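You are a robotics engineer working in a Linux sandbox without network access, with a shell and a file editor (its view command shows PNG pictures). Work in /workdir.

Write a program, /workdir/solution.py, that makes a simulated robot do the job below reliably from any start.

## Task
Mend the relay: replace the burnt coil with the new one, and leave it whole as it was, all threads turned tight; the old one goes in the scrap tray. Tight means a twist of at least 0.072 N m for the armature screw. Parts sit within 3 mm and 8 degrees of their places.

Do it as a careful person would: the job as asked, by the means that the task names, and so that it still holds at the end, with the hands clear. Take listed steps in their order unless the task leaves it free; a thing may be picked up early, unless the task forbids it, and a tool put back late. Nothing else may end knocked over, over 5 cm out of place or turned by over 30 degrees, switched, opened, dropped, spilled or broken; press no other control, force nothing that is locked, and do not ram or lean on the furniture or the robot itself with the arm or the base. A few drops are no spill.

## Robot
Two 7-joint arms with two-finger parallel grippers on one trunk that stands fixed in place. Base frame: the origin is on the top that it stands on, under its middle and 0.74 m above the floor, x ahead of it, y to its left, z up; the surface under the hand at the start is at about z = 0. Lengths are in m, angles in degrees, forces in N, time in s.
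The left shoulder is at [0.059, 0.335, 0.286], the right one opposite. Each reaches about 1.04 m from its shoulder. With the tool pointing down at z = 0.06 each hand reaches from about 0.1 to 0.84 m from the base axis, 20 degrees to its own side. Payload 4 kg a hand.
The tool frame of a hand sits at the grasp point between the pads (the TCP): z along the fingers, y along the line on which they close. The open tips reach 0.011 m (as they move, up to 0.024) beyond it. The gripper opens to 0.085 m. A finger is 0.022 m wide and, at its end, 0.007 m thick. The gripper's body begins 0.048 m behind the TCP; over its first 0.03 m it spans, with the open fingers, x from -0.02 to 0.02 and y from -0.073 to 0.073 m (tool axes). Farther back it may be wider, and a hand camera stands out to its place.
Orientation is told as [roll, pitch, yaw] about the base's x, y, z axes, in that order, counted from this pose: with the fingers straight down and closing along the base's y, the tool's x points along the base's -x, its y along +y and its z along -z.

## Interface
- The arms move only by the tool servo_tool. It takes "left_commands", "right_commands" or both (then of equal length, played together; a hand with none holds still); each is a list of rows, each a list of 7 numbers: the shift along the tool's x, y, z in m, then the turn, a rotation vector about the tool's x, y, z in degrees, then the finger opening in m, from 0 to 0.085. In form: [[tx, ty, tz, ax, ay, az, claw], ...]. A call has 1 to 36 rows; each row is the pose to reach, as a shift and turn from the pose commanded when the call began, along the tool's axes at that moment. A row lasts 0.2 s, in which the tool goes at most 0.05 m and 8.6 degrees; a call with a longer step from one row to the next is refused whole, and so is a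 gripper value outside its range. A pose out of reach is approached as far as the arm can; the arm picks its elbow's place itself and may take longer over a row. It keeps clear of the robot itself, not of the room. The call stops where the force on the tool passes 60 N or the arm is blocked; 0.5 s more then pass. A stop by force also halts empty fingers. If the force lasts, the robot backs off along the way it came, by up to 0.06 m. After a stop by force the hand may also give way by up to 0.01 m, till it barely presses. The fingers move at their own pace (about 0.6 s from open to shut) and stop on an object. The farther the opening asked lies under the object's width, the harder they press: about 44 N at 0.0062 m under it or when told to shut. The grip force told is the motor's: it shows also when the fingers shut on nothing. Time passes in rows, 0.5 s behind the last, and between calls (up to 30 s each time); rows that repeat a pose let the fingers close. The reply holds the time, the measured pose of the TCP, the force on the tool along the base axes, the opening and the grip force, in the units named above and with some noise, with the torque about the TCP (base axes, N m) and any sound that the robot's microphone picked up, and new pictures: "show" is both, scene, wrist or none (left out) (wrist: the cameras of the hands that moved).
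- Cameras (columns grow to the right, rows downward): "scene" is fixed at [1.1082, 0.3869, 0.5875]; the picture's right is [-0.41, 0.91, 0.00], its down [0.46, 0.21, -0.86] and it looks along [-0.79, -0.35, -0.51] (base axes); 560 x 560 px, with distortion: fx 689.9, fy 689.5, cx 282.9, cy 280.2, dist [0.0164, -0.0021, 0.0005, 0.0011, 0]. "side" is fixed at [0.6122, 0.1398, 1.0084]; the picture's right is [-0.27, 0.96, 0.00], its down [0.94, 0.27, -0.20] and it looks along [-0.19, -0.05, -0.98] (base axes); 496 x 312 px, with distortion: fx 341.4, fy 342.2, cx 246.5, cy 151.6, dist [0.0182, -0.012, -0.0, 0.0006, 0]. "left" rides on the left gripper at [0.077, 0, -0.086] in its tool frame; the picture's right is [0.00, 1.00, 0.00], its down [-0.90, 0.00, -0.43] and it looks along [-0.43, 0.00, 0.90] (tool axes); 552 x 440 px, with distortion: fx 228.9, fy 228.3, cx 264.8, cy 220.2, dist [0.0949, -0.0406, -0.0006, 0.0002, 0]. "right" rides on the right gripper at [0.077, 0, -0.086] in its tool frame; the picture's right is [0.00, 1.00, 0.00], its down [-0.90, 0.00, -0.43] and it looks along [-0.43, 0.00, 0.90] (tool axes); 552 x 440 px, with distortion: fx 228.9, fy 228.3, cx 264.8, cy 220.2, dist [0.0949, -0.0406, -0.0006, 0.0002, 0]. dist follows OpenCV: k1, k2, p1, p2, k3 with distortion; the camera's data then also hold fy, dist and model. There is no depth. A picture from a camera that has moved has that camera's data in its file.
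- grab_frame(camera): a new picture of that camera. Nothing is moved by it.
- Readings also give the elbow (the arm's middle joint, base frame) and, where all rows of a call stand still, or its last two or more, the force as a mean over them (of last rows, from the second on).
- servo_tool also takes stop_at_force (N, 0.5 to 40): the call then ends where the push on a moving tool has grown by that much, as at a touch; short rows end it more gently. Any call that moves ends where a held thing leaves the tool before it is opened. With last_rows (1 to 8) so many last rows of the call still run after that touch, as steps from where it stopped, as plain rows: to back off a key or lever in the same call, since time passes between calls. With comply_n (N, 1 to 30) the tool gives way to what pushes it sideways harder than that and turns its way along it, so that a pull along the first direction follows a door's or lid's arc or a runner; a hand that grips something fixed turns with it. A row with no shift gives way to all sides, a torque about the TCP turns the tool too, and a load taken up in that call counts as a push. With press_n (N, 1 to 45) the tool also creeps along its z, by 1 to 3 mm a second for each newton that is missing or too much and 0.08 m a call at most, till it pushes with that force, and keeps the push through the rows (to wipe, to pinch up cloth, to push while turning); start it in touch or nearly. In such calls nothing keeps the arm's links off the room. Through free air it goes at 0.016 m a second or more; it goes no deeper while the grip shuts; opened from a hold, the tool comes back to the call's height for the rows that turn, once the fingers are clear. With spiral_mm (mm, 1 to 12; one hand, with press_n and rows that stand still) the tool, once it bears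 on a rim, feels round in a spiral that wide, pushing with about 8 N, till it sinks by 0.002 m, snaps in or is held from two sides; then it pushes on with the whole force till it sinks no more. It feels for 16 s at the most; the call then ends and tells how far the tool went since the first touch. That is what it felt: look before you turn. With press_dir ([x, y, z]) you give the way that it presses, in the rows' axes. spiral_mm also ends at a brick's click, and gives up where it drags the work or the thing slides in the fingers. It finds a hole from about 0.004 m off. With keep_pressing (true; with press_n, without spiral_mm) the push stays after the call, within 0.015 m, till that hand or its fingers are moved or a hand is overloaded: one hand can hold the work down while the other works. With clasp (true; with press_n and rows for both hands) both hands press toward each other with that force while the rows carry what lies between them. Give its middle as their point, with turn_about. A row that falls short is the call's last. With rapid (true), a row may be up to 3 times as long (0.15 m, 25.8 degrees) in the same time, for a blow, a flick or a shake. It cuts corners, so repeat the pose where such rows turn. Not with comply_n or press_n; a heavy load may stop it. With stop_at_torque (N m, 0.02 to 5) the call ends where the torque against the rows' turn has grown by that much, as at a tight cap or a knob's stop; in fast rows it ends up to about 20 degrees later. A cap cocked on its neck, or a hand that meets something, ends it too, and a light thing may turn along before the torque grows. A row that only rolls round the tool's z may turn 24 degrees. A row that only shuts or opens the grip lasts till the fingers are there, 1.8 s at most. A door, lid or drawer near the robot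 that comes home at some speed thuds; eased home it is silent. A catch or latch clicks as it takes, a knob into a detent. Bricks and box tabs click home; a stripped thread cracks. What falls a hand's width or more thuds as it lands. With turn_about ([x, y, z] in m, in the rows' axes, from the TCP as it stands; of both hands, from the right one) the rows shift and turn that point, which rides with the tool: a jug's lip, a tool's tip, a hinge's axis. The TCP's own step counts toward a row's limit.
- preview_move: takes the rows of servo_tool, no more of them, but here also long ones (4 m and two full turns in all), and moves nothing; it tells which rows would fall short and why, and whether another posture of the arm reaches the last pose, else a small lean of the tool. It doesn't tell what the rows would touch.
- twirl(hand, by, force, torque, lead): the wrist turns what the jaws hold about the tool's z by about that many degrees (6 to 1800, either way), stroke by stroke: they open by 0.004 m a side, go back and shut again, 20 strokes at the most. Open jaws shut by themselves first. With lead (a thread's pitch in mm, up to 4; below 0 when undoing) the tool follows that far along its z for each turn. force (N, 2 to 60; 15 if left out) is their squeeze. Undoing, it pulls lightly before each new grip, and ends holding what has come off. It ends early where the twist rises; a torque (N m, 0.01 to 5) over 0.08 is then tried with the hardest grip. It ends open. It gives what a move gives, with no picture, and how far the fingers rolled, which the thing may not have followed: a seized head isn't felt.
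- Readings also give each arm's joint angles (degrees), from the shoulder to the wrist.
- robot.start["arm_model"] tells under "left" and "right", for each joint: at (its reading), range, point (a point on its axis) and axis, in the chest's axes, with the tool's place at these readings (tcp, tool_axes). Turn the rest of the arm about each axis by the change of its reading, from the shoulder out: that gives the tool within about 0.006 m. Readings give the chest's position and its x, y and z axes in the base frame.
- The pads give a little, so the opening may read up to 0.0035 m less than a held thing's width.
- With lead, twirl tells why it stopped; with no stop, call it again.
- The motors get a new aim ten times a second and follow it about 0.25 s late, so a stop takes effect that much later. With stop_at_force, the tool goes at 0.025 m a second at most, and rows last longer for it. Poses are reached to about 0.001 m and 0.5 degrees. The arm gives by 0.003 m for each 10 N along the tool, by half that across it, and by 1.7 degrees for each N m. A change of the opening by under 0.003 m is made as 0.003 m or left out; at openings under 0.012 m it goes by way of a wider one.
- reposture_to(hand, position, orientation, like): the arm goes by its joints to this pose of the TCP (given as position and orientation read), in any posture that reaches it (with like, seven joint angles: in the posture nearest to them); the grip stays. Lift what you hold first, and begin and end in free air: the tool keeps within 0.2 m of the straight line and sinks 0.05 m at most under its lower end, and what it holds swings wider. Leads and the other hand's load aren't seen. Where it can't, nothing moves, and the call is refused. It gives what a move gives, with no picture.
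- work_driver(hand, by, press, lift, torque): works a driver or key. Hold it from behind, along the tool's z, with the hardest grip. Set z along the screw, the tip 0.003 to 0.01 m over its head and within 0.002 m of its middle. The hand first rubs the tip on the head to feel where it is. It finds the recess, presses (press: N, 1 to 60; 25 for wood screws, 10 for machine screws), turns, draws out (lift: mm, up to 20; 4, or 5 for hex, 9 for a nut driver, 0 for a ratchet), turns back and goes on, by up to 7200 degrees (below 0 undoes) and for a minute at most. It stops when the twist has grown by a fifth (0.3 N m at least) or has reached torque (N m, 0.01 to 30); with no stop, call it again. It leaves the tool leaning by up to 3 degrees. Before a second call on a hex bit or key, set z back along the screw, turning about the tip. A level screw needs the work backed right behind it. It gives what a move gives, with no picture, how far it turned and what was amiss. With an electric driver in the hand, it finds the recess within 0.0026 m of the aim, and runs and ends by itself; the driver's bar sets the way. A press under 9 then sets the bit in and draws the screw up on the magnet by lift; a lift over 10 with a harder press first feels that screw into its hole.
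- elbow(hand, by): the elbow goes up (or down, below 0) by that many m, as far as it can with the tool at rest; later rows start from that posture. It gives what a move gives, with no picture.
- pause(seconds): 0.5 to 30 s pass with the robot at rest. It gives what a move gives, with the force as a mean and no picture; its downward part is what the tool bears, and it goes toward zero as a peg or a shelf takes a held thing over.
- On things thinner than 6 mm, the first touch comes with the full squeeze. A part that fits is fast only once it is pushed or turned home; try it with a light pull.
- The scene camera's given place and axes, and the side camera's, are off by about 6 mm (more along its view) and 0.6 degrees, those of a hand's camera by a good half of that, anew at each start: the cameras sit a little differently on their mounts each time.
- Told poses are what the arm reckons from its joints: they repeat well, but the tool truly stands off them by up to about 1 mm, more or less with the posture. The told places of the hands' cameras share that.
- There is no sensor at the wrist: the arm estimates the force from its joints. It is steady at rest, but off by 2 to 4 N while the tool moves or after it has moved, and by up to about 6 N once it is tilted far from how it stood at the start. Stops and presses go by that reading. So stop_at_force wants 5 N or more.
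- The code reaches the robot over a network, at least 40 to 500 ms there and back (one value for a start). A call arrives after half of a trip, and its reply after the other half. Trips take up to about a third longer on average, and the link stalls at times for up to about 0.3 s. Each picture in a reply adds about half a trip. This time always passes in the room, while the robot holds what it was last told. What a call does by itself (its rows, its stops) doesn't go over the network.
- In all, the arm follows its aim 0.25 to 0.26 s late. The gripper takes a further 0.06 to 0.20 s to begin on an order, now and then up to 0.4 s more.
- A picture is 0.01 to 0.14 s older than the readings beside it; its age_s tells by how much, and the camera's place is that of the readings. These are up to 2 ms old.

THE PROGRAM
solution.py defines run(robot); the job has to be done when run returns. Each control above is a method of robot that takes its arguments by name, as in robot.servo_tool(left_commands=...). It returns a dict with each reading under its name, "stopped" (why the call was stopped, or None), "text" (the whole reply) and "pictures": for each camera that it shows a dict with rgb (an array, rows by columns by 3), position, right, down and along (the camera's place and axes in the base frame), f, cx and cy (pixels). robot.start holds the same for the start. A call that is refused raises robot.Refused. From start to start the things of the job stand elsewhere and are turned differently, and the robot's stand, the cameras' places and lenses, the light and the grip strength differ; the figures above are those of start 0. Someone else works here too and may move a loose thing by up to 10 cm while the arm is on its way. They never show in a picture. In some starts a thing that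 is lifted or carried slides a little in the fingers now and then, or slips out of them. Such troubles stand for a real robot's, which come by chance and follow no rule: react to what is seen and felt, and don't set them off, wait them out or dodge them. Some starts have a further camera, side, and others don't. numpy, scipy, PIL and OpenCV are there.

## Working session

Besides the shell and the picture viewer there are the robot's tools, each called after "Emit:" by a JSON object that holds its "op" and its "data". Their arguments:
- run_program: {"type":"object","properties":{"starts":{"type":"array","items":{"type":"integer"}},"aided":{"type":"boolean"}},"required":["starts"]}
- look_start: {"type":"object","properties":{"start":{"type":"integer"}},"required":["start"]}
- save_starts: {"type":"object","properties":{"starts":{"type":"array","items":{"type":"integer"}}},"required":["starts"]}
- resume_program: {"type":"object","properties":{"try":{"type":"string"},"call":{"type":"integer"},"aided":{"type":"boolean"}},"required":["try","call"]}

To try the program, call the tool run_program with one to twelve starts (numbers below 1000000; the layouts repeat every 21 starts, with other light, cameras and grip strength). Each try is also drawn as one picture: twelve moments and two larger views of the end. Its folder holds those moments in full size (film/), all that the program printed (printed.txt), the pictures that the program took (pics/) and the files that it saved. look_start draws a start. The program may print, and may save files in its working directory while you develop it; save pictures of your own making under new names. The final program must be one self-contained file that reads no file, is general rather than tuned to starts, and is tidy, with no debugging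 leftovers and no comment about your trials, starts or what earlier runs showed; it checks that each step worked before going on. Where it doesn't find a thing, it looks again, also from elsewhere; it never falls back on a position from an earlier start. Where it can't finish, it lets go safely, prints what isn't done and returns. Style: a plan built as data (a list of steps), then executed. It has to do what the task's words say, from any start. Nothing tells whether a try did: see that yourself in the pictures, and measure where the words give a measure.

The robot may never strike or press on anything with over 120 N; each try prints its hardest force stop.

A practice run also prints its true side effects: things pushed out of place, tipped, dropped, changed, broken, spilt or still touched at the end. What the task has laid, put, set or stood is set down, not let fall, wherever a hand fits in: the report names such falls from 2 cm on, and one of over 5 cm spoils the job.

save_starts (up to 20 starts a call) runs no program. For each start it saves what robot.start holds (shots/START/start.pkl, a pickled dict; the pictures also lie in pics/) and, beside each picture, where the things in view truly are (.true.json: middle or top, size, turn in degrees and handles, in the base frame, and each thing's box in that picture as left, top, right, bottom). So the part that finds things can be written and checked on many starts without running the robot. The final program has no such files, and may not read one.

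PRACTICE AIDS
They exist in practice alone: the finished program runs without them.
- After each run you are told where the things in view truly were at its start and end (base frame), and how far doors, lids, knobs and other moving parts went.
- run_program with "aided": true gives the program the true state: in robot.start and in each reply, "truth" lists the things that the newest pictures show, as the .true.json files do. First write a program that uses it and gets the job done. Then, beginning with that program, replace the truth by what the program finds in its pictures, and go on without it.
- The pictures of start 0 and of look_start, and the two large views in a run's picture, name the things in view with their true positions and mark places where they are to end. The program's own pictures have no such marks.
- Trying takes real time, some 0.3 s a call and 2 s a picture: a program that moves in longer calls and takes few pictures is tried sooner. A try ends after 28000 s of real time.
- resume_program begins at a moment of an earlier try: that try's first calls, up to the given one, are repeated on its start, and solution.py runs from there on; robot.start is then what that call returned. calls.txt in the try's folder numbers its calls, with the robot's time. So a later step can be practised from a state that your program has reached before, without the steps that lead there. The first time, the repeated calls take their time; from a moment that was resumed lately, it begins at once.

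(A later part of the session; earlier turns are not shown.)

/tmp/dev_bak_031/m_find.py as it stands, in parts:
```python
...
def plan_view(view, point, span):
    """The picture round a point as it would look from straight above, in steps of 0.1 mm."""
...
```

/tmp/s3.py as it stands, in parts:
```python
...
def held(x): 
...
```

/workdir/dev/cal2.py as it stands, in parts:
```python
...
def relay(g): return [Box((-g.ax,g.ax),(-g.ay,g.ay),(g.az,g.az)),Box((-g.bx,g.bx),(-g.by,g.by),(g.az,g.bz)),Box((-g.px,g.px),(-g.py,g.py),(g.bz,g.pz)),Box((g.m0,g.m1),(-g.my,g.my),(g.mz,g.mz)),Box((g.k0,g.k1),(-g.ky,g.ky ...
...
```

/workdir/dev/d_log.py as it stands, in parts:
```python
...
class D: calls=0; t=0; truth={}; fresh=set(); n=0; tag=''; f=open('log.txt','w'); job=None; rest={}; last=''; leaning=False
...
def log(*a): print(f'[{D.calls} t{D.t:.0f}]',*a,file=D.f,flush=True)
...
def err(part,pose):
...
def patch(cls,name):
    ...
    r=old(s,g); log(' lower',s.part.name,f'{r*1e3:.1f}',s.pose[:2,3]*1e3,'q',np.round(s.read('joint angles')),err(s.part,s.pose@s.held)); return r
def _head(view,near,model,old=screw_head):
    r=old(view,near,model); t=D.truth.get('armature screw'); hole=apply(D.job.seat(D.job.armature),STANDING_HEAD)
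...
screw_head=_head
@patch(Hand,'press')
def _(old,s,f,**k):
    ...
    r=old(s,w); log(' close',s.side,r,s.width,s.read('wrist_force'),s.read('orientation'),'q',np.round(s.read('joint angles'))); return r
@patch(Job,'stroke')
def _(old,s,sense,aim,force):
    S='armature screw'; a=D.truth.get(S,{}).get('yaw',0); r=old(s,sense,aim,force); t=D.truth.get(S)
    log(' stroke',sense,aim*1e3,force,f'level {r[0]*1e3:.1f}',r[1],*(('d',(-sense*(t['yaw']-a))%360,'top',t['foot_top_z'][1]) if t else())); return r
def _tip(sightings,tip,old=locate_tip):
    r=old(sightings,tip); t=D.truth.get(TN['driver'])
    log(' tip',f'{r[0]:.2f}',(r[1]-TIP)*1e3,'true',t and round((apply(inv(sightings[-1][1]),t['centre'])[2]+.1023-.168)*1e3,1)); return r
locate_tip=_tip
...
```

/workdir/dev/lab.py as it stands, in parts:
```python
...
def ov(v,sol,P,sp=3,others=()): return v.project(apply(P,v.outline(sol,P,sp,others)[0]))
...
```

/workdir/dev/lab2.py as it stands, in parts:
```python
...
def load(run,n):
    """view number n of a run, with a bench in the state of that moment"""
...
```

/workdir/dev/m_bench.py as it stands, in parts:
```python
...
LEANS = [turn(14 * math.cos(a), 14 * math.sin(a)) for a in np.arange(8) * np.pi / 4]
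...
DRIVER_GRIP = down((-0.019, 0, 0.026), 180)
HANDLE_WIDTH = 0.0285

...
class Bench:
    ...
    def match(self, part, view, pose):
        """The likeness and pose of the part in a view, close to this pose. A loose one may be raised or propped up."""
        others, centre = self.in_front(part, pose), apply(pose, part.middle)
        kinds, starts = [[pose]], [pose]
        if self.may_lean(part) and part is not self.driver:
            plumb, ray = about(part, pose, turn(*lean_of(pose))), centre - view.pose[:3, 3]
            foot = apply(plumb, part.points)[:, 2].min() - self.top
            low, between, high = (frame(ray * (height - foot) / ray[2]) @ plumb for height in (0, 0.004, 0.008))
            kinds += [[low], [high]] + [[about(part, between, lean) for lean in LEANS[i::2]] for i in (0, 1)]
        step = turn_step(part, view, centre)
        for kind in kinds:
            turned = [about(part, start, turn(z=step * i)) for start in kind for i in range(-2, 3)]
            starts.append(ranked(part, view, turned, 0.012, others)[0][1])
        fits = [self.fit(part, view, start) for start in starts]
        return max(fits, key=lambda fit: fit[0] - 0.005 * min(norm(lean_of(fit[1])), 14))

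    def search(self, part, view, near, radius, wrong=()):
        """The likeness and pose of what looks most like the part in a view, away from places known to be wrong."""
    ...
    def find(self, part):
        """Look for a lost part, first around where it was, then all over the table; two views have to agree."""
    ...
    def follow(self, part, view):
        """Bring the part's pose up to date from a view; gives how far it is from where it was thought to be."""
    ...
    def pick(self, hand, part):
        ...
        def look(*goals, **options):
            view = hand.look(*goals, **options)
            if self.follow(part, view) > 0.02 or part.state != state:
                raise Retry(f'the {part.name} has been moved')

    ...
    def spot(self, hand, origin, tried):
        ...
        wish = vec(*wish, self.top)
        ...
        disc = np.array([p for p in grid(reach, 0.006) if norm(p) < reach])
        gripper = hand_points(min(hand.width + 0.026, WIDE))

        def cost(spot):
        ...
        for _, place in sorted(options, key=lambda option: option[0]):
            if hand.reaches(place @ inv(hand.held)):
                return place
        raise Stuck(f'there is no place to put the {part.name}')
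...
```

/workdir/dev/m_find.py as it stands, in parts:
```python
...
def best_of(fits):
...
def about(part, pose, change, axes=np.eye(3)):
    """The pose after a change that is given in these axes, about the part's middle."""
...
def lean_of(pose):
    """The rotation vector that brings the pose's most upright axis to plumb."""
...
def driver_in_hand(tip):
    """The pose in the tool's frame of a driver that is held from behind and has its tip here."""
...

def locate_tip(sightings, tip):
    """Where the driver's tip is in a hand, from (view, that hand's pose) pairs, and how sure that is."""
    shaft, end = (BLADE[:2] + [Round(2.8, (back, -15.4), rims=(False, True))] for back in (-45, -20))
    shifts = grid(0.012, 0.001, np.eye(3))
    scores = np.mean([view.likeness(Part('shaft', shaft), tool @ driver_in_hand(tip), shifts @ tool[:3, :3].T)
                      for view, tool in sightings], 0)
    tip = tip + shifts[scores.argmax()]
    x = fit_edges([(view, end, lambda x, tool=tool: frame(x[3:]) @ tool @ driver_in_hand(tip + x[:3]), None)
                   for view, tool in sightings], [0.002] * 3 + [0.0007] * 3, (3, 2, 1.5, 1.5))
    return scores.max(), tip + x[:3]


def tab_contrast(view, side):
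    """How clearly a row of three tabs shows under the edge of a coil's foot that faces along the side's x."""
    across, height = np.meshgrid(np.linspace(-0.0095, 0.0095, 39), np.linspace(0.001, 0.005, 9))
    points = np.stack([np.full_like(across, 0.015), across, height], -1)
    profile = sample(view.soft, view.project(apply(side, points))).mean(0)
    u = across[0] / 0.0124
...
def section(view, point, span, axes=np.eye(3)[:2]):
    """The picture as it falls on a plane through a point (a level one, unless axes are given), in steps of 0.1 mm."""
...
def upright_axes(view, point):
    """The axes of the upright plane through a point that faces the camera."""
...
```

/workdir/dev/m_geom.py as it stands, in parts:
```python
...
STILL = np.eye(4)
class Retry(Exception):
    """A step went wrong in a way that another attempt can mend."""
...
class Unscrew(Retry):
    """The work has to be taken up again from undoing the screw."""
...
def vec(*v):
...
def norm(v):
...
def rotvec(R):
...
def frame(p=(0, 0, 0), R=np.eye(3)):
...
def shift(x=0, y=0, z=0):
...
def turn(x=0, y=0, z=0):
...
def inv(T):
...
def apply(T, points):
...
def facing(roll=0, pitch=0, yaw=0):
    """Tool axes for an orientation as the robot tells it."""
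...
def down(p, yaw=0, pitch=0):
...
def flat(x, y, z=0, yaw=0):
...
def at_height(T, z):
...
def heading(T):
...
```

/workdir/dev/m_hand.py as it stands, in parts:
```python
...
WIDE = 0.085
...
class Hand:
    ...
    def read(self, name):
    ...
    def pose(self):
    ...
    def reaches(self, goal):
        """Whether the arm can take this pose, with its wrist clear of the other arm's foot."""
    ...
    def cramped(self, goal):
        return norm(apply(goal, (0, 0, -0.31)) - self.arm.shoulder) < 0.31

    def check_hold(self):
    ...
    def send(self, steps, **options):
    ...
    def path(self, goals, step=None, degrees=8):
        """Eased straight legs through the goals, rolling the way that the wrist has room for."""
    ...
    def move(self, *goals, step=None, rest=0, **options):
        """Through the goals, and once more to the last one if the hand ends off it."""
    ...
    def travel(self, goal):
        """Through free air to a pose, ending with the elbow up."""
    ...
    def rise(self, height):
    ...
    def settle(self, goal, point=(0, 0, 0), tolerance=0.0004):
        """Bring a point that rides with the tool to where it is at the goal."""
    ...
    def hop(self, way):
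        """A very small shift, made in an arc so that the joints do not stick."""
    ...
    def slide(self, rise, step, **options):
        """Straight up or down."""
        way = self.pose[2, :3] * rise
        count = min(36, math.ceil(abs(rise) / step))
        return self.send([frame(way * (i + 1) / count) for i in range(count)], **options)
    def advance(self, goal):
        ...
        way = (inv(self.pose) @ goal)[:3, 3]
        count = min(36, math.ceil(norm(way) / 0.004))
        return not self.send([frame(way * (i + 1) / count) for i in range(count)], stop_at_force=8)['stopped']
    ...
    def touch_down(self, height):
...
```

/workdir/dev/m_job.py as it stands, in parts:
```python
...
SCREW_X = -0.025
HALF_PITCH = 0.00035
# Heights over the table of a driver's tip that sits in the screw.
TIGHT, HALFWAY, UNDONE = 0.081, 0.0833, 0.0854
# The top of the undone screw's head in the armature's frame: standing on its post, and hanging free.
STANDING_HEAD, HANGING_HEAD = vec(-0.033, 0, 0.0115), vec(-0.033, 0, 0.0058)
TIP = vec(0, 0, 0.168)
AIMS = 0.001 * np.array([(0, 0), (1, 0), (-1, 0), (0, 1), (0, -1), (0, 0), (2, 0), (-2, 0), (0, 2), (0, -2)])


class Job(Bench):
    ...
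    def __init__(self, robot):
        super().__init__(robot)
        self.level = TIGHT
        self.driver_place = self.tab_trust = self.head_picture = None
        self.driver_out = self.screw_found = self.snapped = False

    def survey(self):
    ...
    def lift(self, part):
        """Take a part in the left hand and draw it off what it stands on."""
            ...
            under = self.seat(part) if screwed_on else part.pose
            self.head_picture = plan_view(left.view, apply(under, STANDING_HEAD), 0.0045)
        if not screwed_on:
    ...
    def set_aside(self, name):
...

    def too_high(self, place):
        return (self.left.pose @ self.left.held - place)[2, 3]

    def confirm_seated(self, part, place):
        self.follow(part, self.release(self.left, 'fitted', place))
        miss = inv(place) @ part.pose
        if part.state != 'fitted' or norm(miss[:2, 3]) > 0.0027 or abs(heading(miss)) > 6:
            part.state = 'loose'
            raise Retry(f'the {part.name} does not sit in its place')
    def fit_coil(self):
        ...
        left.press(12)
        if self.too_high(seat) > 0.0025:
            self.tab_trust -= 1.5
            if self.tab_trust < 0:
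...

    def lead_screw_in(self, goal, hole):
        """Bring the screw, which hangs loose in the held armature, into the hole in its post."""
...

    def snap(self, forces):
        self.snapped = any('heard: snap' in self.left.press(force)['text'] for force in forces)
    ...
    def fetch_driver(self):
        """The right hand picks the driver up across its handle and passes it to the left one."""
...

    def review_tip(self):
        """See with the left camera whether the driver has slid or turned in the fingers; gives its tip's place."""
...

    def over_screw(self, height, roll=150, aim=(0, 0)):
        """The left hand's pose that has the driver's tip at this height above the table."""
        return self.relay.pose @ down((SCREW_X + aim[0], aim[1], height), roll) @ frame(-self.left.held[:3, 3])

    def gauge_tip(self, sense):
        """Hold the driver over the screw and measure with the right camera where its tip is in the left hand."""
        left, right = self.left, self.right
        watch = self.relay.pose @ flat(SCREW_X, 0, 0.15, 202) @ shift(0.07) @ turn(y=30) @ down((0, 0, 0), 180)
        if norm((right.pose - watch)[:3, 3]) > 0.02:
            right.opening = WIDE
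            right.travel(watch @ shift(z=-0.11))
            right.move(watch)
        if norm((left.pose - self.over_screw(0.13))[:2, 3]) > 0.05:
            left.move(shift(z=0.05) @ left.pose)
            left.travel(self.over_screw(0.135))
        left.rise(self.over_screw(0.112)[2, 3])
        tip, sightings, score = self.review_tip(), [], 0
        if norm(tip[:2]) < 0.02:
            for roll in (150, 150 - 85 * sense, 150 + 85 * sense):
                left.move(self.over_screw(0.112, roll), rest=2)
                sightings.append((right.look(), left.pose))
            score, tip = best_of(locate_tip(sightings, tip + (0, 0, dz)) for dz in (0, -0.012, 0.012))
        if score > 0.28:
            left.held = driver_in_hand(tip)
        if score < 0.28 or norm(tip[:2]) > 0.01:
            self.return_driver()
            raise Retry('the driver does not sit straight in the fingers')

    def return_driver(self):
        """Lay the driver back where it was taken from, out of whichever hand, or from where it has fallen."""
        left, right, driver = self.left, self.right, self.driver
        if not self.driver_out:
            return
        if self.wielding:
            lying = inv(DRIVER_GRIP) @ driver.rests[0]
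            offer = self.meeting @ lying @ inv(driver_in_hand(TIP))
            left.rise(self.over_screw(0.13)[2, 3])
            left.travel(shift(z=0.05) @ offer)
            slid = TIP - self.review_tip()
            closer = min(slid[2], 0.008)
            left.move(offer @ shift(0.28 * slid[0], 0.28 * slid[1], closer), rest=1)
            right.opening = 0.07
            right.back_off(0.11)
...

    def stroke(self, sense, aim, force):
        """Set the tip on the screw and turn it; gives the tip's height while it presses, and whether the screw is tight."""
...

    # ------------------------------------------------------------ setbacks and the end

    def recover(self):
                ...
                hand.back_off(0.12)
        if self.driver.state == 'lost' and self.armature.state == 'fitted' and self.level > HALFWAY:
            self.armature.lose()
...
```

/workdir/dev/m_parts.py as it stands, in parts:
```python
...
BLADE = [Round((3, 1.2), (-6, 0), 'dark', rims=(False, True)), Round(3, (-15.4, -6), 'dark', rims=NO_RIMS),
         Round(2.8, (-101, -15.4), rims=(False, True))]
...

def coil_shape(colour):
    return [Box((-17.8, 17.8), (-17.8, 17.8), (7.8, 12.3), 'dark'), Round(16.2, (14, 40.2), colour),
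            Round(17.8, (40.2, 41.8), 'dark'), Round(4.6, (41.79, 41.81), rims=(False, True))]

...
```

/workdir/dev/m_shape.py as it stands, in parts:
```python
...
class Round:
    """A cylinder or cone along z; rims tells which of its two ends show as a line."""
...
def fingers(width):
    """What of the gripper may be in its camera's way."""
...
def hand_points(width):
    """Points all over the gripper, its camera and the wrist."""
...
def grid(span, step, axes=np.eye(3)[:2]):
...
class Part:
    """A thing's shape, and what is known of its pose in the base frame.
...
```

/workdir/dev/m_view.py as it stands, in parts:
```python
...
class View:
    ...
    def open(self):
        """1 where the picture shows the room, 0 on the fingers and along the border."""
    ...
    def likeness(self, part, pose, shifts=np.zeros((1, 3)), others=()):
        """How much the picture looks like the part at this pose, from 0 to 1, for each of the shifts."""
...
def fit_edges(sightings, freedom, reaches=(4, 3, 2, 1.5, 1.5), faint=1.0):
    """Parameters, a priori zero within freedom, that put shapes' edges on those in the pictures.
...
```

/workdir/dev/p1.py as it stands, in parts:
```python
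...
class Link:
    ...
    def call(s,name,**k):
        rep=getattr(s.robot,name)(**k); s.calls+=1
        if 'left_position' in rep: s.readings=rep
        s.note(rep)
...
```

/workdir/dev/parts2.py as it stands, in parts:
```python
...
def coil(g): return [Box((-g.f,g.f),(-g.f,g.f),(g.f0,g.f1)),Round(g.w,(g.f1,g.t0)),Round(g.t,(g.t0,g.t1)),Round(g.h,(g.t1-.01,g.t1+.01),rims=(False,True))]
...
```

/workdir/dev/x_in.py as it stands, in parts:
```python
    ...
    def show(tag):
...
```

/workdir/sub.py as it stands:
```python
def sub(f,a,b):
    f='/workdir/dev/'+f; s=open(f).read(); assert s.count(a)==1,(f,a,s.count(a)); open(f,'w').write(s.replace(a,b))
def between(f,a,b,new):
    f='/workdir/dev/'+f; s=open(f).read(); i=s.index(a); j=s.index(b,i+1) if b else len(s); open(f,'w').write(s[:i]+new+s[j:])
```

View /workdir/m.png

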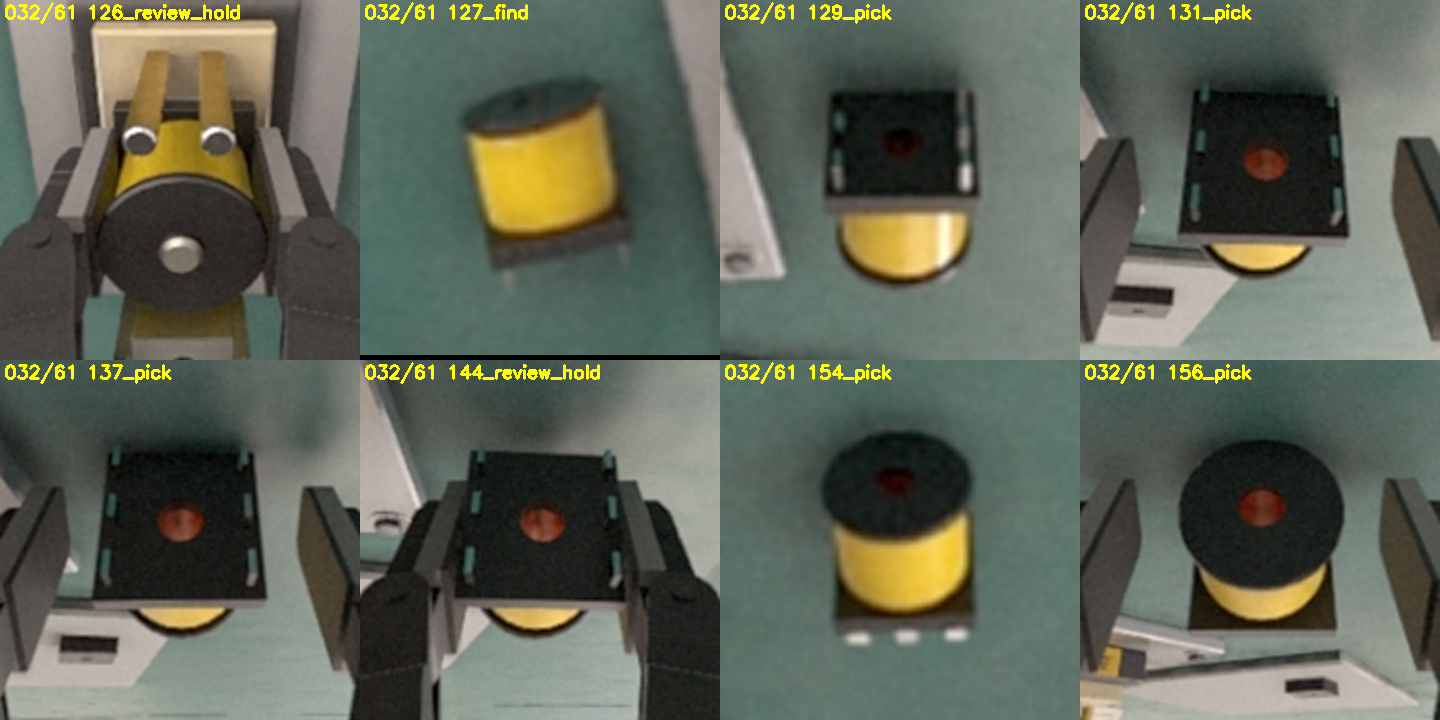

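```bash
cd /workdir && cat > /tmp/e1.py <<'EOF'
from sub import *
between('m_find.py','def locate_tip','def tab_contrast','''def locate_tip(sightings, tip):
    """How surely and where a driver's tip shows, from pairs of a view and the pose of the hand that holds it."""
    shaft, end = (BLADE[:2] + [Round(2.8, (back, -15.4), rims=(False, True))] for back in (-55, -20))
    shifts, found = grid(0.02, 0.001, np.eye(3)), []
    shifts = shifts[(abs(shifts) < (0.0055, 0.0035, 1)).all(1)]
    for start in tip + grid(0.04, 0.01, np.eye(3)[:1]):
        scores = np.mean([view.likeness(Part('shaft', shaft), tool @ driver_in_hand(start), shifts @ tool[:3, :3].T)
                          for view, tool in sightings], 0)
        scores -= 0.06 * np.tanh(np.linalg.norm(start + shifts - tip, axis=1) / 0.006)
        found.append((scores.max(), start + shifts[scores.argmax()]))
    score, tip = best_of(found)
    x = fit_edges([(view, end, lambda x, tool=tool: frame(x[3:]) @ tool @ driver_in_hand(tip + x[:3]), None)
                   for view, tool in sightings], [0.002] * 3 + [0.0007] * 3, (3, 2, 1.5, 1.5))
    return score, tip + x[:3]


''')
sub('m_hand.py','''        return norm(apply(goal, (0, 0, -0.31)) - self.arm.shoulder) < 0.31
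''','''        """Whether the wrist is close to the shoulder at this pose, or the tool points back at it."""
        away = apply(goal, (0, 0, -0.31)) - self.arm.shoulder
        return norm(away) < 0.31 or goal[:2, 2] @ away[:2] < -0.45 * norm(away[:2])
''')
sub('m_hand.py','count = min(36, math.ceil(abs(rise) / step))','count = int(np.clip(math.ceil(abs(rise) / step), 1, 36))')
sub('m_hand.py','count = min(36, math.ceil(norm(way) / 0.004))','count = int(np.clip(math.ceil(norm(way) / 0.004), 1, 36))')
sub('m_bench.py','HANDLE_WIDTH = 0.0285','HANDLE_WIDTH = 0.0295')
sub('m_bench.py','''            plumb, ray = about(part, pose, turn(*lean_of(pose))), centre - view.pose[:3, 3]
            foot = apply(plumb, part.points)[:, 2].min() - self.top
            low, between, high = (frame(ray * (height - foot) / ray[2]) @ plumb for height in (0, 0.004, 0.008))
            kinds += [[low], [high]] + [[about(part, between, lean) for lean in LEANS[i::2]] for i in (0, 1)]
''','''            plumb, ray = about(part, pose, turn(*lean_of(pose))), centre - view.pose[:3, 3]

            def raised(level, height):
                foot = apply(level, part.points)[:, 2].min() - self.top
                return frame(ray * (height - foot) / ray[2]) @ level

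            kinds += [[raised(plumb, 0)], [raised(plumb, 0.008)]]
            kinds += [[about(part, raised(plumb, 0.004), lean) for lean in LEANS[i::2]] for i in (0, 1)]
            if part in (self.coil, self.burnt):
                kinds += [[raised(plumb @ END_FOR_END, height)] for height in (0, 0.008)]
''')
sub('m_parts.py','''def coil_shape(colour):''','''END_FOR_END = shift(z=0.054) @ turn(x=180)


def coil_shape(colour):''')
sub('m_parts.py',"Round(17.8, (40.2, 41.8), 'dark'), Round(4.6, (41.79, 41.81), rims=(False, True))]","Round(17.8, (40.2, 41.8), 'dark'), Round(4.6, (7.78, 41.82))]")
sub('m_bench.py','''            view = hand.look(*goals, **options)
            if self.follow(part, view) > 0.02 or part.state != state:
''','''            before = goal()
            moved = self.follow(part, hand.look(*goals, **options))
            if moved > 0.02 or part.state != state or norm(rotvec(inv(before) @ goal())) > 50:
''')
sub('m_bench.py','''        gripper = hand_points(min(hand.width + 0.026, WIDE))
''','''        gripper = np.vstack([hand_points(min(hand.width + 0.026, WIDE)), hand_points(WIDE) - (0, 0, 0.09)])
''')
sub('m_bench.py','''            if hand.reaches(place @ inv(hand.held)):
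''','''            if all(hand.reaches(place @ inv(hand.held) @ shift(z=-back)) for back in (0, 0.1)):
''')
between('m_job.py','HALF_PITCH','TIP = ','''# The top of the undone screw's head in the armature's frame: standing on its post, and hanging free.
STANDING_HEAD, HANGING_HEAD = vec(-0.033, 0, 0.0115), vec(-0.033, 0, 0.0065)
# How far the head rises at least till the screw is out of its thread.
THREAD = 0.0035
''')
sub('m_job.py','''        self.level = TIGHT
        self.driver_place = self.tab_trust = self.head_picture = None
        self.driver_out = self.screw_found = self.snapped = False
''','''        self.driver_place = self.tab_trust = self.head_picture = self.tight_head = None
        self.driver_out = self.snapped = False
        self.head = 0.089
''')
sub('m_job.py','plan_view(left.view','section(left.view')
sub('m_job.py','''    def too_high(self, place):
        return (self.left.pose @ self.left.held - place)[2, 3]
''','''    def too_high(self, place):
        return (self.left.pose @ self.left.held - place)[2, 3]

    def seen_too_high(self, place):
        """How far above its place the held part shows, whether or not it has slid in the fingers."""
        rises = np.arange(0, self.too_high(place) + 0.002, 0.0005)
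        return rises[self.left.look().likeness(self.left.part, place, np.outer(rises, (0, 0, 1))).argmax()]
''')
sub('m_job.py','''        if self.too_high(seat) > 0.0025:
            self.tab_trust''','''        if self.too_high(seat) > 0.0025 and self.seen_too_high(seat) > 0.002:
            self.tab_trust''')
between('m_job.py','    def lead_screw_in','    def snap(','''    def head_off(self, hole):
        """How far sideways from the hole in its post the screw of the held armature shows, or None."""
        view, near = self.left.look(), apply(self.armature.pose, HANGING_HEAD)
        near[2] = max(near[2], hole[2])
        score, head = head_from_above(view, near, self.head_picture)
        return (head - hole) * (1, 1, 0) if score > 0.5 and norm(head - near) < 0.0045 else None

    def lead_screw_in(self, goal, hole):
        """Bring the screw, which hangs loose in the held armature, into the hole in its post; tells whether it went."""
        left = self.left

        def aim_at(point):
            for _ in range(8):
                off = self.head_off(hole)
                if off is None:
                    off = (apply(self.armature.pose, HANGING_HEAD) - hole) * (1, 1, 0)
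                error = vec(*point, goal[2, 3] + 0.009 - left.pose[2, 3]) - off
                if norm(error[:2]) < 0.0003 and abs(error[2]) < 0.001:
                    break
                left.hop(0.8 * error)

        def sinks_to(height):
            left.slide(goal[2, 3] + height - left.pose[2, 3], 0.0005)
            off = self.head_off(hole)
            return off is None or norm(off) < 0.0015

        left.move(shift(z=0.02) @ goal, shift(z=0.009) @ goal, step=0.003, rest=1)
        for aim in AIMS[:5]:
            aim_at(0.8 * aim)
            if all(sinks_to(height) for height in (0.006, 0.0045)):
                left.settle(at_height(goal, left.pose[2, 3]))
                return True
            left.slide(goal[2, 3] + 0.009 - left.pose[2, 3], 0.001)
        return False

    def fit_armature(self):
        left, armature = self.left, self.armature
        self.find(armature)
        if armature.state == 'fitted':
            return
        self.set_aside(armature.name)
        self.lift(armature)
        if left.held[0, 0] > 0:
            raise Retry('the armature has to be taken from its other end')
        seat = self.seat(armature)
        goal, hole = self.hover(left, seat), apply(seat, STANDING_HEAD)
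        lies = self.lead_screw_in(goal, hole) and left.touch_down(goal[2, 3]) < 0.003
        off = self.head_off(hole)
        if not lies or off is not None and norm(off) > 0.002:
            left.slide(0.012, 0.001)
            raise Retry('the armature does not lie on its posts with the screw standing in its hole')
        self.confirm_seated(armature, seat)

''')
between('m_job.py','    def review_tip','    def return_driver','''    def over_screw(self, height, roll=150, aim=(0, 0)):
        """The left hand's pose that has the driver's tip at this height above the table."""
        return self.relay.pose @ down((SCREW_X + aim[0], aim[1], height), roll) @ frame(-self.left.held[:3, 3])

    def watch_screw(self):
        """Bring the right hand to where its camera sees the screw and the driver's tip from the side."""
        right = self.right
        watch = self.relay.pose @ flat(SCREW_X, 0, 0.15, 202) @ shift(0.07) @ turn(y=30) @ down((0, 0, 0), 180)
        if norm((right.pose - watch)[:3, 3]) > 0.02:
            right.opening = WIDE
            right.rise(0.15)
            right.travel(watch @ shift(z=-0.11))
            right.move(watch)

    def screw_stands(self, view):
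        """Whether the screw's head shows upright over its hole; if so its height is noted."""
        near = apply(self.relay.pose, (SCREW_X, 0, 0.086))
        score, head = head_from_side(view, near)
        stands = score > 0.7 and norm((head - near)[:2]) < 0.002
        if stands:
            self.head = head[2] - self.top
        return stands

    def gauge_tip(self, sense):
        """Hold the driver over the screw and measure with the right camera where its tip is in the left hand."""
        left = self.left
        self.watch_screw()
        if norm((left.pose - self.over_screw(0.13))[:2, 3]) > 0.05:
            left.move(shift(z=0.05) @ left.pose)
            left.travel(self.over_screw(0.135, 112))
        left.rise(self.over_screw(0.125)[2, 3])
        for height, rolls in ((0.125, (112,)), (0.112, (150 - 85 * sense, 150, 150 + 85 * sense))):
            sightings = []
            for roll in rolls:
                left.move(self.over_screw(height, roll), rest=2)
                sightings.append((self.right.look(), left.pose))
            score, tip = locate_tip(sightings, left.held[:3, 3])
            if score > 0.24:
                left.held = driver_in_hand(tip)
        if score < 0.24 or norm(tip[:2]) > 0.01:
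            self.return_driver()
            raise Retry('the driver does not sit straight in the fingers')

''')
sub('m_job.py','''            slid = TIP - self.review_tip()
''','''            slid = TIP - left.held[:3, 3]
''')
sub('m_job.py','right.opening = 0.07','right.opening = WIDE')
between('m_job.py','    def stroke(','    # ------------------------------------------------------------ setbacks','''    def stroke(self, sense, force):
        """Press the tip into the screw and turn it half way round; tells whether it has come up tight."""
        left, tip = self.left, self.left.held[:3, 3]
        wrist, hover = left.read('joint angles')[6], left.pose[2, 3]

        def twist(degrees, rows, torque):
            steps = [STILL] * 6 + [turn(z=sense * degrees * (i + 1) / rows) for i in range(rows)]
            stop = {'stop_at_torque': torque} if sense > 0 else {}
            return 'torque' in (left.send(steps, press_n=force, turn_about=tip.tolist(), **stop)['stopped'] or '')

        nearly_down = sense > 0 and self.head < self.tight_head + 0.0008
        tight = twist(90 if nearly_down else 179.9, 22, 0.3) and twist(24, 12, 0.25)
        left.slide(hover - left.pose[2, 3], 0.003)
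        back = np.clip(left.arm.sense * (wrist - left.read('joint angles')[6]), -179.9, 179.9)
        left.send([turn(z=back * min(i + 1, 9) / 9) for i in range(10)])
        return tight

    def strokes(self, sense):
        """Work the screw under the right camera's eye. Gives, stroke by stroke, its head's rises and whether it is tight."""
        left, rises, stalls, tight, known = self.left, [], 0, False, None
        for _ in range(90):
            if known is None:
                self.gauge_tip(sense)
            goal = self.over_screw(self.head + 0.007, 150 + 90 * sense, AIMS[stalls % len(AIMS)])
            left.move(goal, step=0.01, rest=1)
            left.settle(goal, left.held[:3, 3])
            view = self.right.look()
            expected, slack = (left.held[:3, 3], 0.0035) if known is None else (known, 0.0015)
            tip = locate_tip([(view, left.pose)], expected)[1]
            if norm(tip - expected) > slack:
                known = None
                continue
            if known is None:
                known = tip
            if not self.screw_stands(view):
                raise Retry('the screw does not stand in its hole')
            if self.tight_head is None:
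                self.tight_head = self.head
            rises.append(self.head - self.tight_head)
            yield rises, tight
            if len(rises) > 5 and sense * (rises[-6] - rises[-1]) < 0.0005:
                rises, stalls = rises[-1:], stalls + 1
                if sense > 0 and rises[-1] > 0.8 * THREAD and stalls > 2:
                    raise Unscrew('the screw does not find its thread')
            tight = self.stroke(sense, min(6 + 2 * stalls, 12))
        raise Retry('the screw does not follow the driver')

    def undo_screw(self):
        if not self.wielding:
            self.find(self.armature)
            if self.armature.state != 'fitted':
                return
            self.fetch_driver()
        for rises, _ in self.strokes(-1):
            if len(rises) > 3 and rises[-1] > THREAD and rises[-1] - rises[-4] < 0.0004:
                return

    def tighten_screw(self):
        if not self.wielding:
            self.find(self.armature)
            if self.armature.state != 'fitted':
                self.return_driver()
                self.fit_armature()
            self.fetch_driver()
        was_tight = False
        for rises, tight in self.strokes(1):
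            if tight and was_tight:
                if rises[-1] > 0.0012:
                    raise Unscrew('the screw binds before it is down')
                return
            was_tight = tight

''')
sub('m_job.py',"self.armature.state == 'fitted' and self.level > HALFWAY:","self.armature.state == 'fitted' and self.head > 0.087:")
# dev log
between('d_log.py','def _head(','@patch(Hand,\'press\')','''def _head(view,near,model,old=head_from_above):
    r=old(view,near,model); t=D.truth.get('armature screw'); hole=apply(D.job.seat(D.job.armature),STANDING_HEAD)
    log(' head',view.name,f'{r[0]:.2f} off',(r[1]-near)[:2]*1e3,'to hole',(r[1]-hole)*1e3,*(('true',(t['centre']-hole)[:2]*1e3,t['foot_top_z'],t['tilt']) if t else())); return r
head_from_above=_head
def _side(view,near,old=head_from_side):
    r=old(view,near); t=D.truth.get('armature screw')
    log(' side',view.name,f'{r[0]:.2f} h {(r[1][2]-D.job.top)*1e3:.1f} u {(r[1]-near)@upright_axes(view,near)[0]*1e3:.1f}',*(('true',t['foot_top_z'][1],t['tilt']) if t else())); return r
head_from_side=_side
@patch(Job,'seen_too_high')
def _(old,s,p):
    r=old(s,p); log(' seen high',D.last,r*1e3,s.too_high(p)*1e3,err(s.left.part,p)); return r
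''')
between('d_log.py',"@patch(Job,'stroke')",'def _tip(','''@patch(Job,'stroke')
def _(old,s,sense,force):
    S='armature screw'; a=D.truth.get(S,{}).get('yaw',0); r=old(s,sense,force); t=D.truth.get(S)
    log(' stroke',sense,force,f'head {s.head*1e3:.1f}',r,*(('d',(-sense*(t['yaw']-a))%360,'top',t['foot_top_z'][1]) if t else())); return r
''')
sub('d_log.py',"log(' tip',f'{r[0]:.2f}'","log(' tip' if len(sightings)>1 else ' peek',sightings[-1][0].name[:3],f'{r[0]:.2f}'")
EOF
./py /tmp/e1.py && ./mk d_log.py
cat > st <<'EOF'
#!/usr/bin/env python
# st RUN/START: the strokes in short
import sys,re
for a in sys.argv[1:]:
    print('#',a); out=[]
    for l in open('/workdir/runs/'+a.replace('/','_start')+'/log.txt'):
        c=l.split()[0][1:]
        m=re.search(r'stroke (-?1) (\d+) head (\S+) (\w+)(?: d (\S+) top (\S+))?',l)
        if m: out.append(f"{m[3]}{'' if m[2]=='6' else 'F'+m[2]}"+(f"/{float(m[5]):.0f}" if m[5] and abs(float(m[5])-178)>8 else '')+('T' if m[4]=='True' else ''))
        elif ' tip ' in l:
            m=re.search(r'tip (\d+) (\S+) \[(.*?)\] true (\S+)',l); out.append(f"G{m[2]}[{','.join(f'{float(x):.0f}' for x in m[3].split())}|{m[4]}]")
        elif 'STOPPED' in l and 'torque' in l: out.append('!')
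        elif re.search('== (undo|tighten)',l): out.append('\n['+c+'] '+l.split(']',1)[1].strip()[:10])
        elif 'TROUBLE' in l: out.append('\n['+c+'] '+l.split(']',1)[1].strip()[8:].split('[')[0][:80])
    print(' '.join(out))
EOF
cat > /tmp/t1.py <<'EOF'
from lab2 import *
import sys,time
# single view vs. three views on old gauge views
for r in sys.argv[1:]:
    fs=sorted(glob.glob(f"/workdir/runs/{r.replace('/','_start')}/S_*_gauge_tip.pkl")); ns=[int(os.path.basename(f)[2:5]) for f in fs]
    for k in range(0,min(len(ns)-2,21),3):
        S=[]
        for n in ns[k:k+3]:
            v,b=load(r,n); S.append((v,frame(v.last['left_position'],facing(*v.last['left_orientation']))))
        t0=time.time(); sc,tip=locate_tip(S,TIP); dt=time.time()-t0
        one=[locate_tip([s],tip) for s in S]; off=[locate_tip([S[0]],tip+d)[1]-tip for d in(vec(0,0,.005),vec(.012,0,-.004))]
        print(r,ns[k],f'{sc:.2f} {dt:.1f}s',((tip-TIP)*1e3).round(1),'|',*[f'{a:.2f} {norm(b-tip)*1e3:.1f}' for a,b in one],'|',*[(o*1e3).round(1) for o in off])
EOF
./py /tmp/t1.py 032/42 032/61 032/54 032/60
cat > /tmp/t2.py <<'EOF'
from lab2 import *
for n in (127,128,129,131,137,149,154):
    v,b=load('032/61',n); p=b.coil; p.state='loose'
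    if n==127: sc,P=b.search(p,v,p.centre,.25)
    else: sc,P=b.match(p,v,p.pose)
    print(n,f'{sc:.2f}',err(p,P,v),P[:3,2])
v,b=load('032/61',126); seat=b.seat(b.coil); r=np.arange(-.002,.009,.0005); print(np.c_[r*1e3,v.likeness(b.coil,seat,np.outer(r,(0,0,1)))].T.round(2))
EOF
./py /tmp/t2.py
```

```text
1974 solution.py
032/42 30 0.53 1.2s [ 0.3 -0.4  1.2] | 0.58 0.3 0.51 0.2 0.61 0.2 | [ 0.1 -0.3  0.7] [-0.1 -0.1  0.3]
032/42 34 0.50 1.1s [-2.3 -0.2 -0.6] | 0.55 0.2 0.54 2.1 0.59 0.2 | [ 1.8 -2.8  0.8] [-0.2  0.  -0.2]
032/42 38 0.40 1.0s [-2.4 -0.2 -7.4] | 0.59 3.3 0.47 4.1 0.52 6.5 | [ 2.1 -2.8  2.4] [ 2.5 -3.1  2.5]
032/42 42 0.48 1.0s [ -2.8  -0.1 -11.5] | 0.57 3.4 0.53 1.1 0.59 5.2 | [ 1.7 -2.8  0.8] [ 1.7 -2.8  0.8]
032/42 46 0.47 1.0s [  5.1  -0.  -13.3] | 0.59 0.1 0.50 1.3 0.57 1.1 | [ 0.7 -0.9 -0. ] [ 0.7 -0.9 -0. ]
032/42 50 0.51 1.0s [  5.7  -2.3 -13.2] | 0.58 3.6 0.55 1.2 0.58 1.8 | [ 1.8 -3.   0.9] [ 1.9 -3.2  1.2]
032/42 54 0.40 1.0s [-27.1   4.  -11.3] | 0.56 1.3 0.65 0.3 0.53 4.7 | [ 1.3 -1.8  1.8] [ 1.3 -1.8  1.8]
032/61 30 0.52 1.0s [-0.5 -0.3 -0.4] | 0.54 2.5 0.50 0.1 0.51 2.9 | [ 1.8 -2.1  2.1] [ 1.6 -2.1  1.3]
032/61 34 0.45 0.9s [-2.5 -1.3 -2.1] | 0.52 2.8 0.43 2.9 0.51 0.5 | [ 1.5 -2.3  0.6] [ 2.4 -3.3  0.8]
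032/61 38 0.38 1.0s [-1.5 -0.5 -8.7] | 0.50 3.7 0.48 1.3 0.55 1.8 | [ 2.3 -2.7  4.4] [ 3.  -2.8  4.5]
032/61 42 0.41 1.1s [-1.5 -0.5 -8.8] | 0.56 3.5 0.50 1.9 0.50 2.4 | [ 2.  -3.2  1. ] [ 1.  -2.   0.2]
032/61 46 0.38 1.1s [ -2.1  -1.2 -10.9] | 0.51 0.7 0.48 0.6 0.53 2.0 | [ 1.1 -0.8  0.5] [ 2.4 -2.7  1.5]
032/61 50 0.37 1.0s [  0.7  -0.8 -13.2] | 0.53 0.9 0.47 1.2 0.54 1.8 | [ 1.3 -1.4  1.1] [ 1.7 -2.   1. ]
032/61 54 0.40 1.0s [ -0.3  -0.2 -12.9] | 0.53 1.7 0.51 3.2 0.52 1.5 | [ 2.8 -3.   1. ] [ 2.2 -1.9  0.2]
032/54 25 0.59 1.0s [-0.7 -0.9  0.8] | 0.58 0.9 0.57 0.6 0.66 5.1 | [ 1.4 -2.3  2. ] [ 0.  -0.8  0.3]
032/54 29 0.41 1.0s [-2.   0.4 -7.3] | 0.54 2.3 0.44 0.8 0.50 1.5 | [ 0.9 -3.1  1.8] [ 2.  -3.   0.2]
032/54 33 0.41 1.1s [  1.4   0.4 -14.1] | 0.58 0.1 0.61 0.6 0.59 1.9 | [ 2.7 -3.4  0.9] [ 2.7 -3.4  0.9]
032/54 37 0.56 1.0s [ -0.1   0.1 -12.5] | 0.68 2.2 0.63 3.0 0.70 0.5 | [ 1.  -2.2  2. ] [-3.2  3.2 -1.4]
032/54 41 0.58 1.0s [ -0.2   0.3 -12.6] | 0.69 0.5 0.67 1.0 0.73 1.1 | [-0.4 -0.1  0.3] [-0.4 -0.1 -0.6]
032/54 45 0.57 1.0s [ -0.7   0.6 -12. ] | 0.69 1.4 0.66 3.0 0.71 0.4 | [ 0.9 -1.1 -0.1] [ 0.8 -1.  -0.4]
032/54 119 0.56 1.0s [-2.1 -0.1  1.4] | 0.64 0.3 0.58 1.1 0.57 4.5 | [ 2.4 -3.3  1.8] [-0.1  0.  -0.7]
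032/60 25 0.60 1.0s [1.8 0.3 1.8] | 0.65 0.3 0.61 1.3 0.64 0.6 | [ 0.8 -1.5  0.6] [ 0.7 -1.3  0.3]
032/60 67 0.58 1.0s [ 1.4 -0.3  1.3] | 0.62 1.8 0.64 0.2 0.60 1.2 | [ 1.1 -1.2  0.6] [ 0.9 -1.1 -0. ]
127 0.63 err [12.6 -1.2  7.8] yaw -0.2 tilt 90/90 [-1.    0.07  0.  ]
128 0.02 err [-72.3  40.7  10.9] yaw -18.3 tilt 0/90 [ 0. -0.  1.]
129 0.79 err [-1.8  0.  -0.2] yaw 4.2 tilt 90/90 [ 1.   -0.07 -0.  ]
131 0.66 err [-24.6  -1.5   7.5] yaw 17.9 tilt 93/90 [ 0.99  0.12 -0.06]
137 0.72 err [-0.2 -0.  -0.2] yaw -3.7 tilt 90/90 [ 1.   -0.07 -0.  ]
149 0.83 err [14.3 13.  -5.4] yaw -2.3 tilt 177/147 [ 0.04 -0.04 -1.  ]
154 0.75 err [ 0.  -0.3 -0.2] yaw -0.1 tilt 90/92 [-0.74  0.67  0.  ]
[[-2.   -1.5  -1.   -0.5   0.    0.5   1.    1.5   2.    2.5   3.    3.5   4.    4.5   5.    5.5   6.    6.5   7.    7.5   8.    8.5 ]
 [ 0.3   0.33  0.35  0.37  0.4   0.39  0.4   0.43  0.43  0.44  0.43  0.39  0.39  0.37  0.35  0.31  0.27  0.24  0.21  0.2   0.18  0.17]]
```

```bash
cd /workdir && cat > /tmp/t2.py <<'EOF'
from lab2 import *
v,b=load('032/61',126); seat=b.seat(b.coil); print(v.truth['coil'],apply(seat,b.coil.middle),heading(seat),v.tool[:3,3],v.tool[:3,:3])
p=b.coil
items=[(v,[ov(v,p.solids,shift(z=z)@seat,3,[(p.unseen,seat)])],None) for z in(0,.003,.006)]
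show(items,3,W=480)
EOF
./py /tmp/t2.py; grep -h "lower new coil" runs/03[12]_*/log.txt | grep -v "\[4[0-9][0-9]\.[0-9 ]* 2\|\[4[0-9][0-9]\.[0-9 ]* 3" | sed 's/  */ /g' | cut -c1-140 | head -20
```

```text
{'name': 'coil', 'centre': [0.506, 0.07, 0.053], 'size': [0.036, 0.036, 0.042], 'yaw': 0.0, 'tilt': 0, 'foot_top_z': [0.032, 0.074]} [0.51 0.07 0.05] 0.18315772366294744 [0.5  0.07 0.06] [[ 1.   -0.    0.02]
 [-0.   -1.    0.  ]
 [ 0.02 -0.   -1.  ]]
[373 t995] lower new coil 0.3 [505.8 69.7] q [ 37. 44. 11. 91. -11. 46. -21.] err [-0.67 -0.3 0.42] yaw -0.3 tilt 0/0
[343 t940] lower new coil 37.7 [558.2 68.7] q [ 22. 46. -10. 77. 9. 57. -34.] err [-0.98 -0.28 0.54] yaw 0.1 tilt 0/0
[420 t1140] lower new coil 0.2 [507.9 69.7] q [ 24. 45. -11. 90. 10. 47. -38.] err [ 0.59 -0.31 1.53] yaw 0.3 tilt 0/0
[296 t862] lower new coil 37.3 [407.7 70.6] q [ 28. 33. -12. 106. 9. 42. -45.] err [-2.57 -0.43 0.11] yaw -0.7 tilt 0/0
[302 t747] lower new coil 0.4 [505.8 70. ] q [ 24. 45. -10. 90. 10. 46. -38.] err [-0.44 0.01 -0.14] yaw -1.2 tilt 0/0
[288 t741] lower new coil 37.7 [507.6 120.1] q [ 18. 39. -12. 93. 10. 48. -33.] err [-1.93 0.08 -0.28] yaw 0.3 tilt 0/0
[326 t861] lower new coil 36.8 [557.5 69.8] q [ 21. 46. -11. 78. 10. 57. -34.] err [-1.14 -0.21 0.86] yaw -1.0 tilt 0/0
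[670 t1841] lower new coil 1.0 [506.6 69.7] q [ 25. 45. -9. 90. 9. 46. -38.] err [-0.1 -0.28 0.82] yaw 0.3 tilt 0/0
[298 t793] lower new coil 0.4 [456.4 70.2] q [ 40. 40. 10. 100. -10. 40. -24.] err [-0.13 0.17 0.67] yaw 0.3 tilt 0/0
[599 t1462] lower new coil 1.4 [457.4 69.7] q [ 26. 40. -10. 99. 10. 41. -42.] err [-0.89 -0.29 0.23] yaw 0.7 tilt 0/0
[294 t781] lower new coil 38.2 [557.4 69.5] q [ 22. 46. -10. 78. 9. 56. -34.] err [-1.66 -0.49 0.93] yaw -0.2 tilt 0/0
[698 t1965] lower new coil 4.2 [506. 69.8] q [ 24. 44. -10. 90. 10. 46. -38.] err [-0.45 -0.2 3.11] yaw 0.2 tilt 0/1
[862 t2429] lower new coil 6.5 [505.7 69.5] q [ 24. 44. -10. 90. 9. 47. -38.] err [-2.89 -0.51 -0.59] yaw 0.3 tilt 0/0
```

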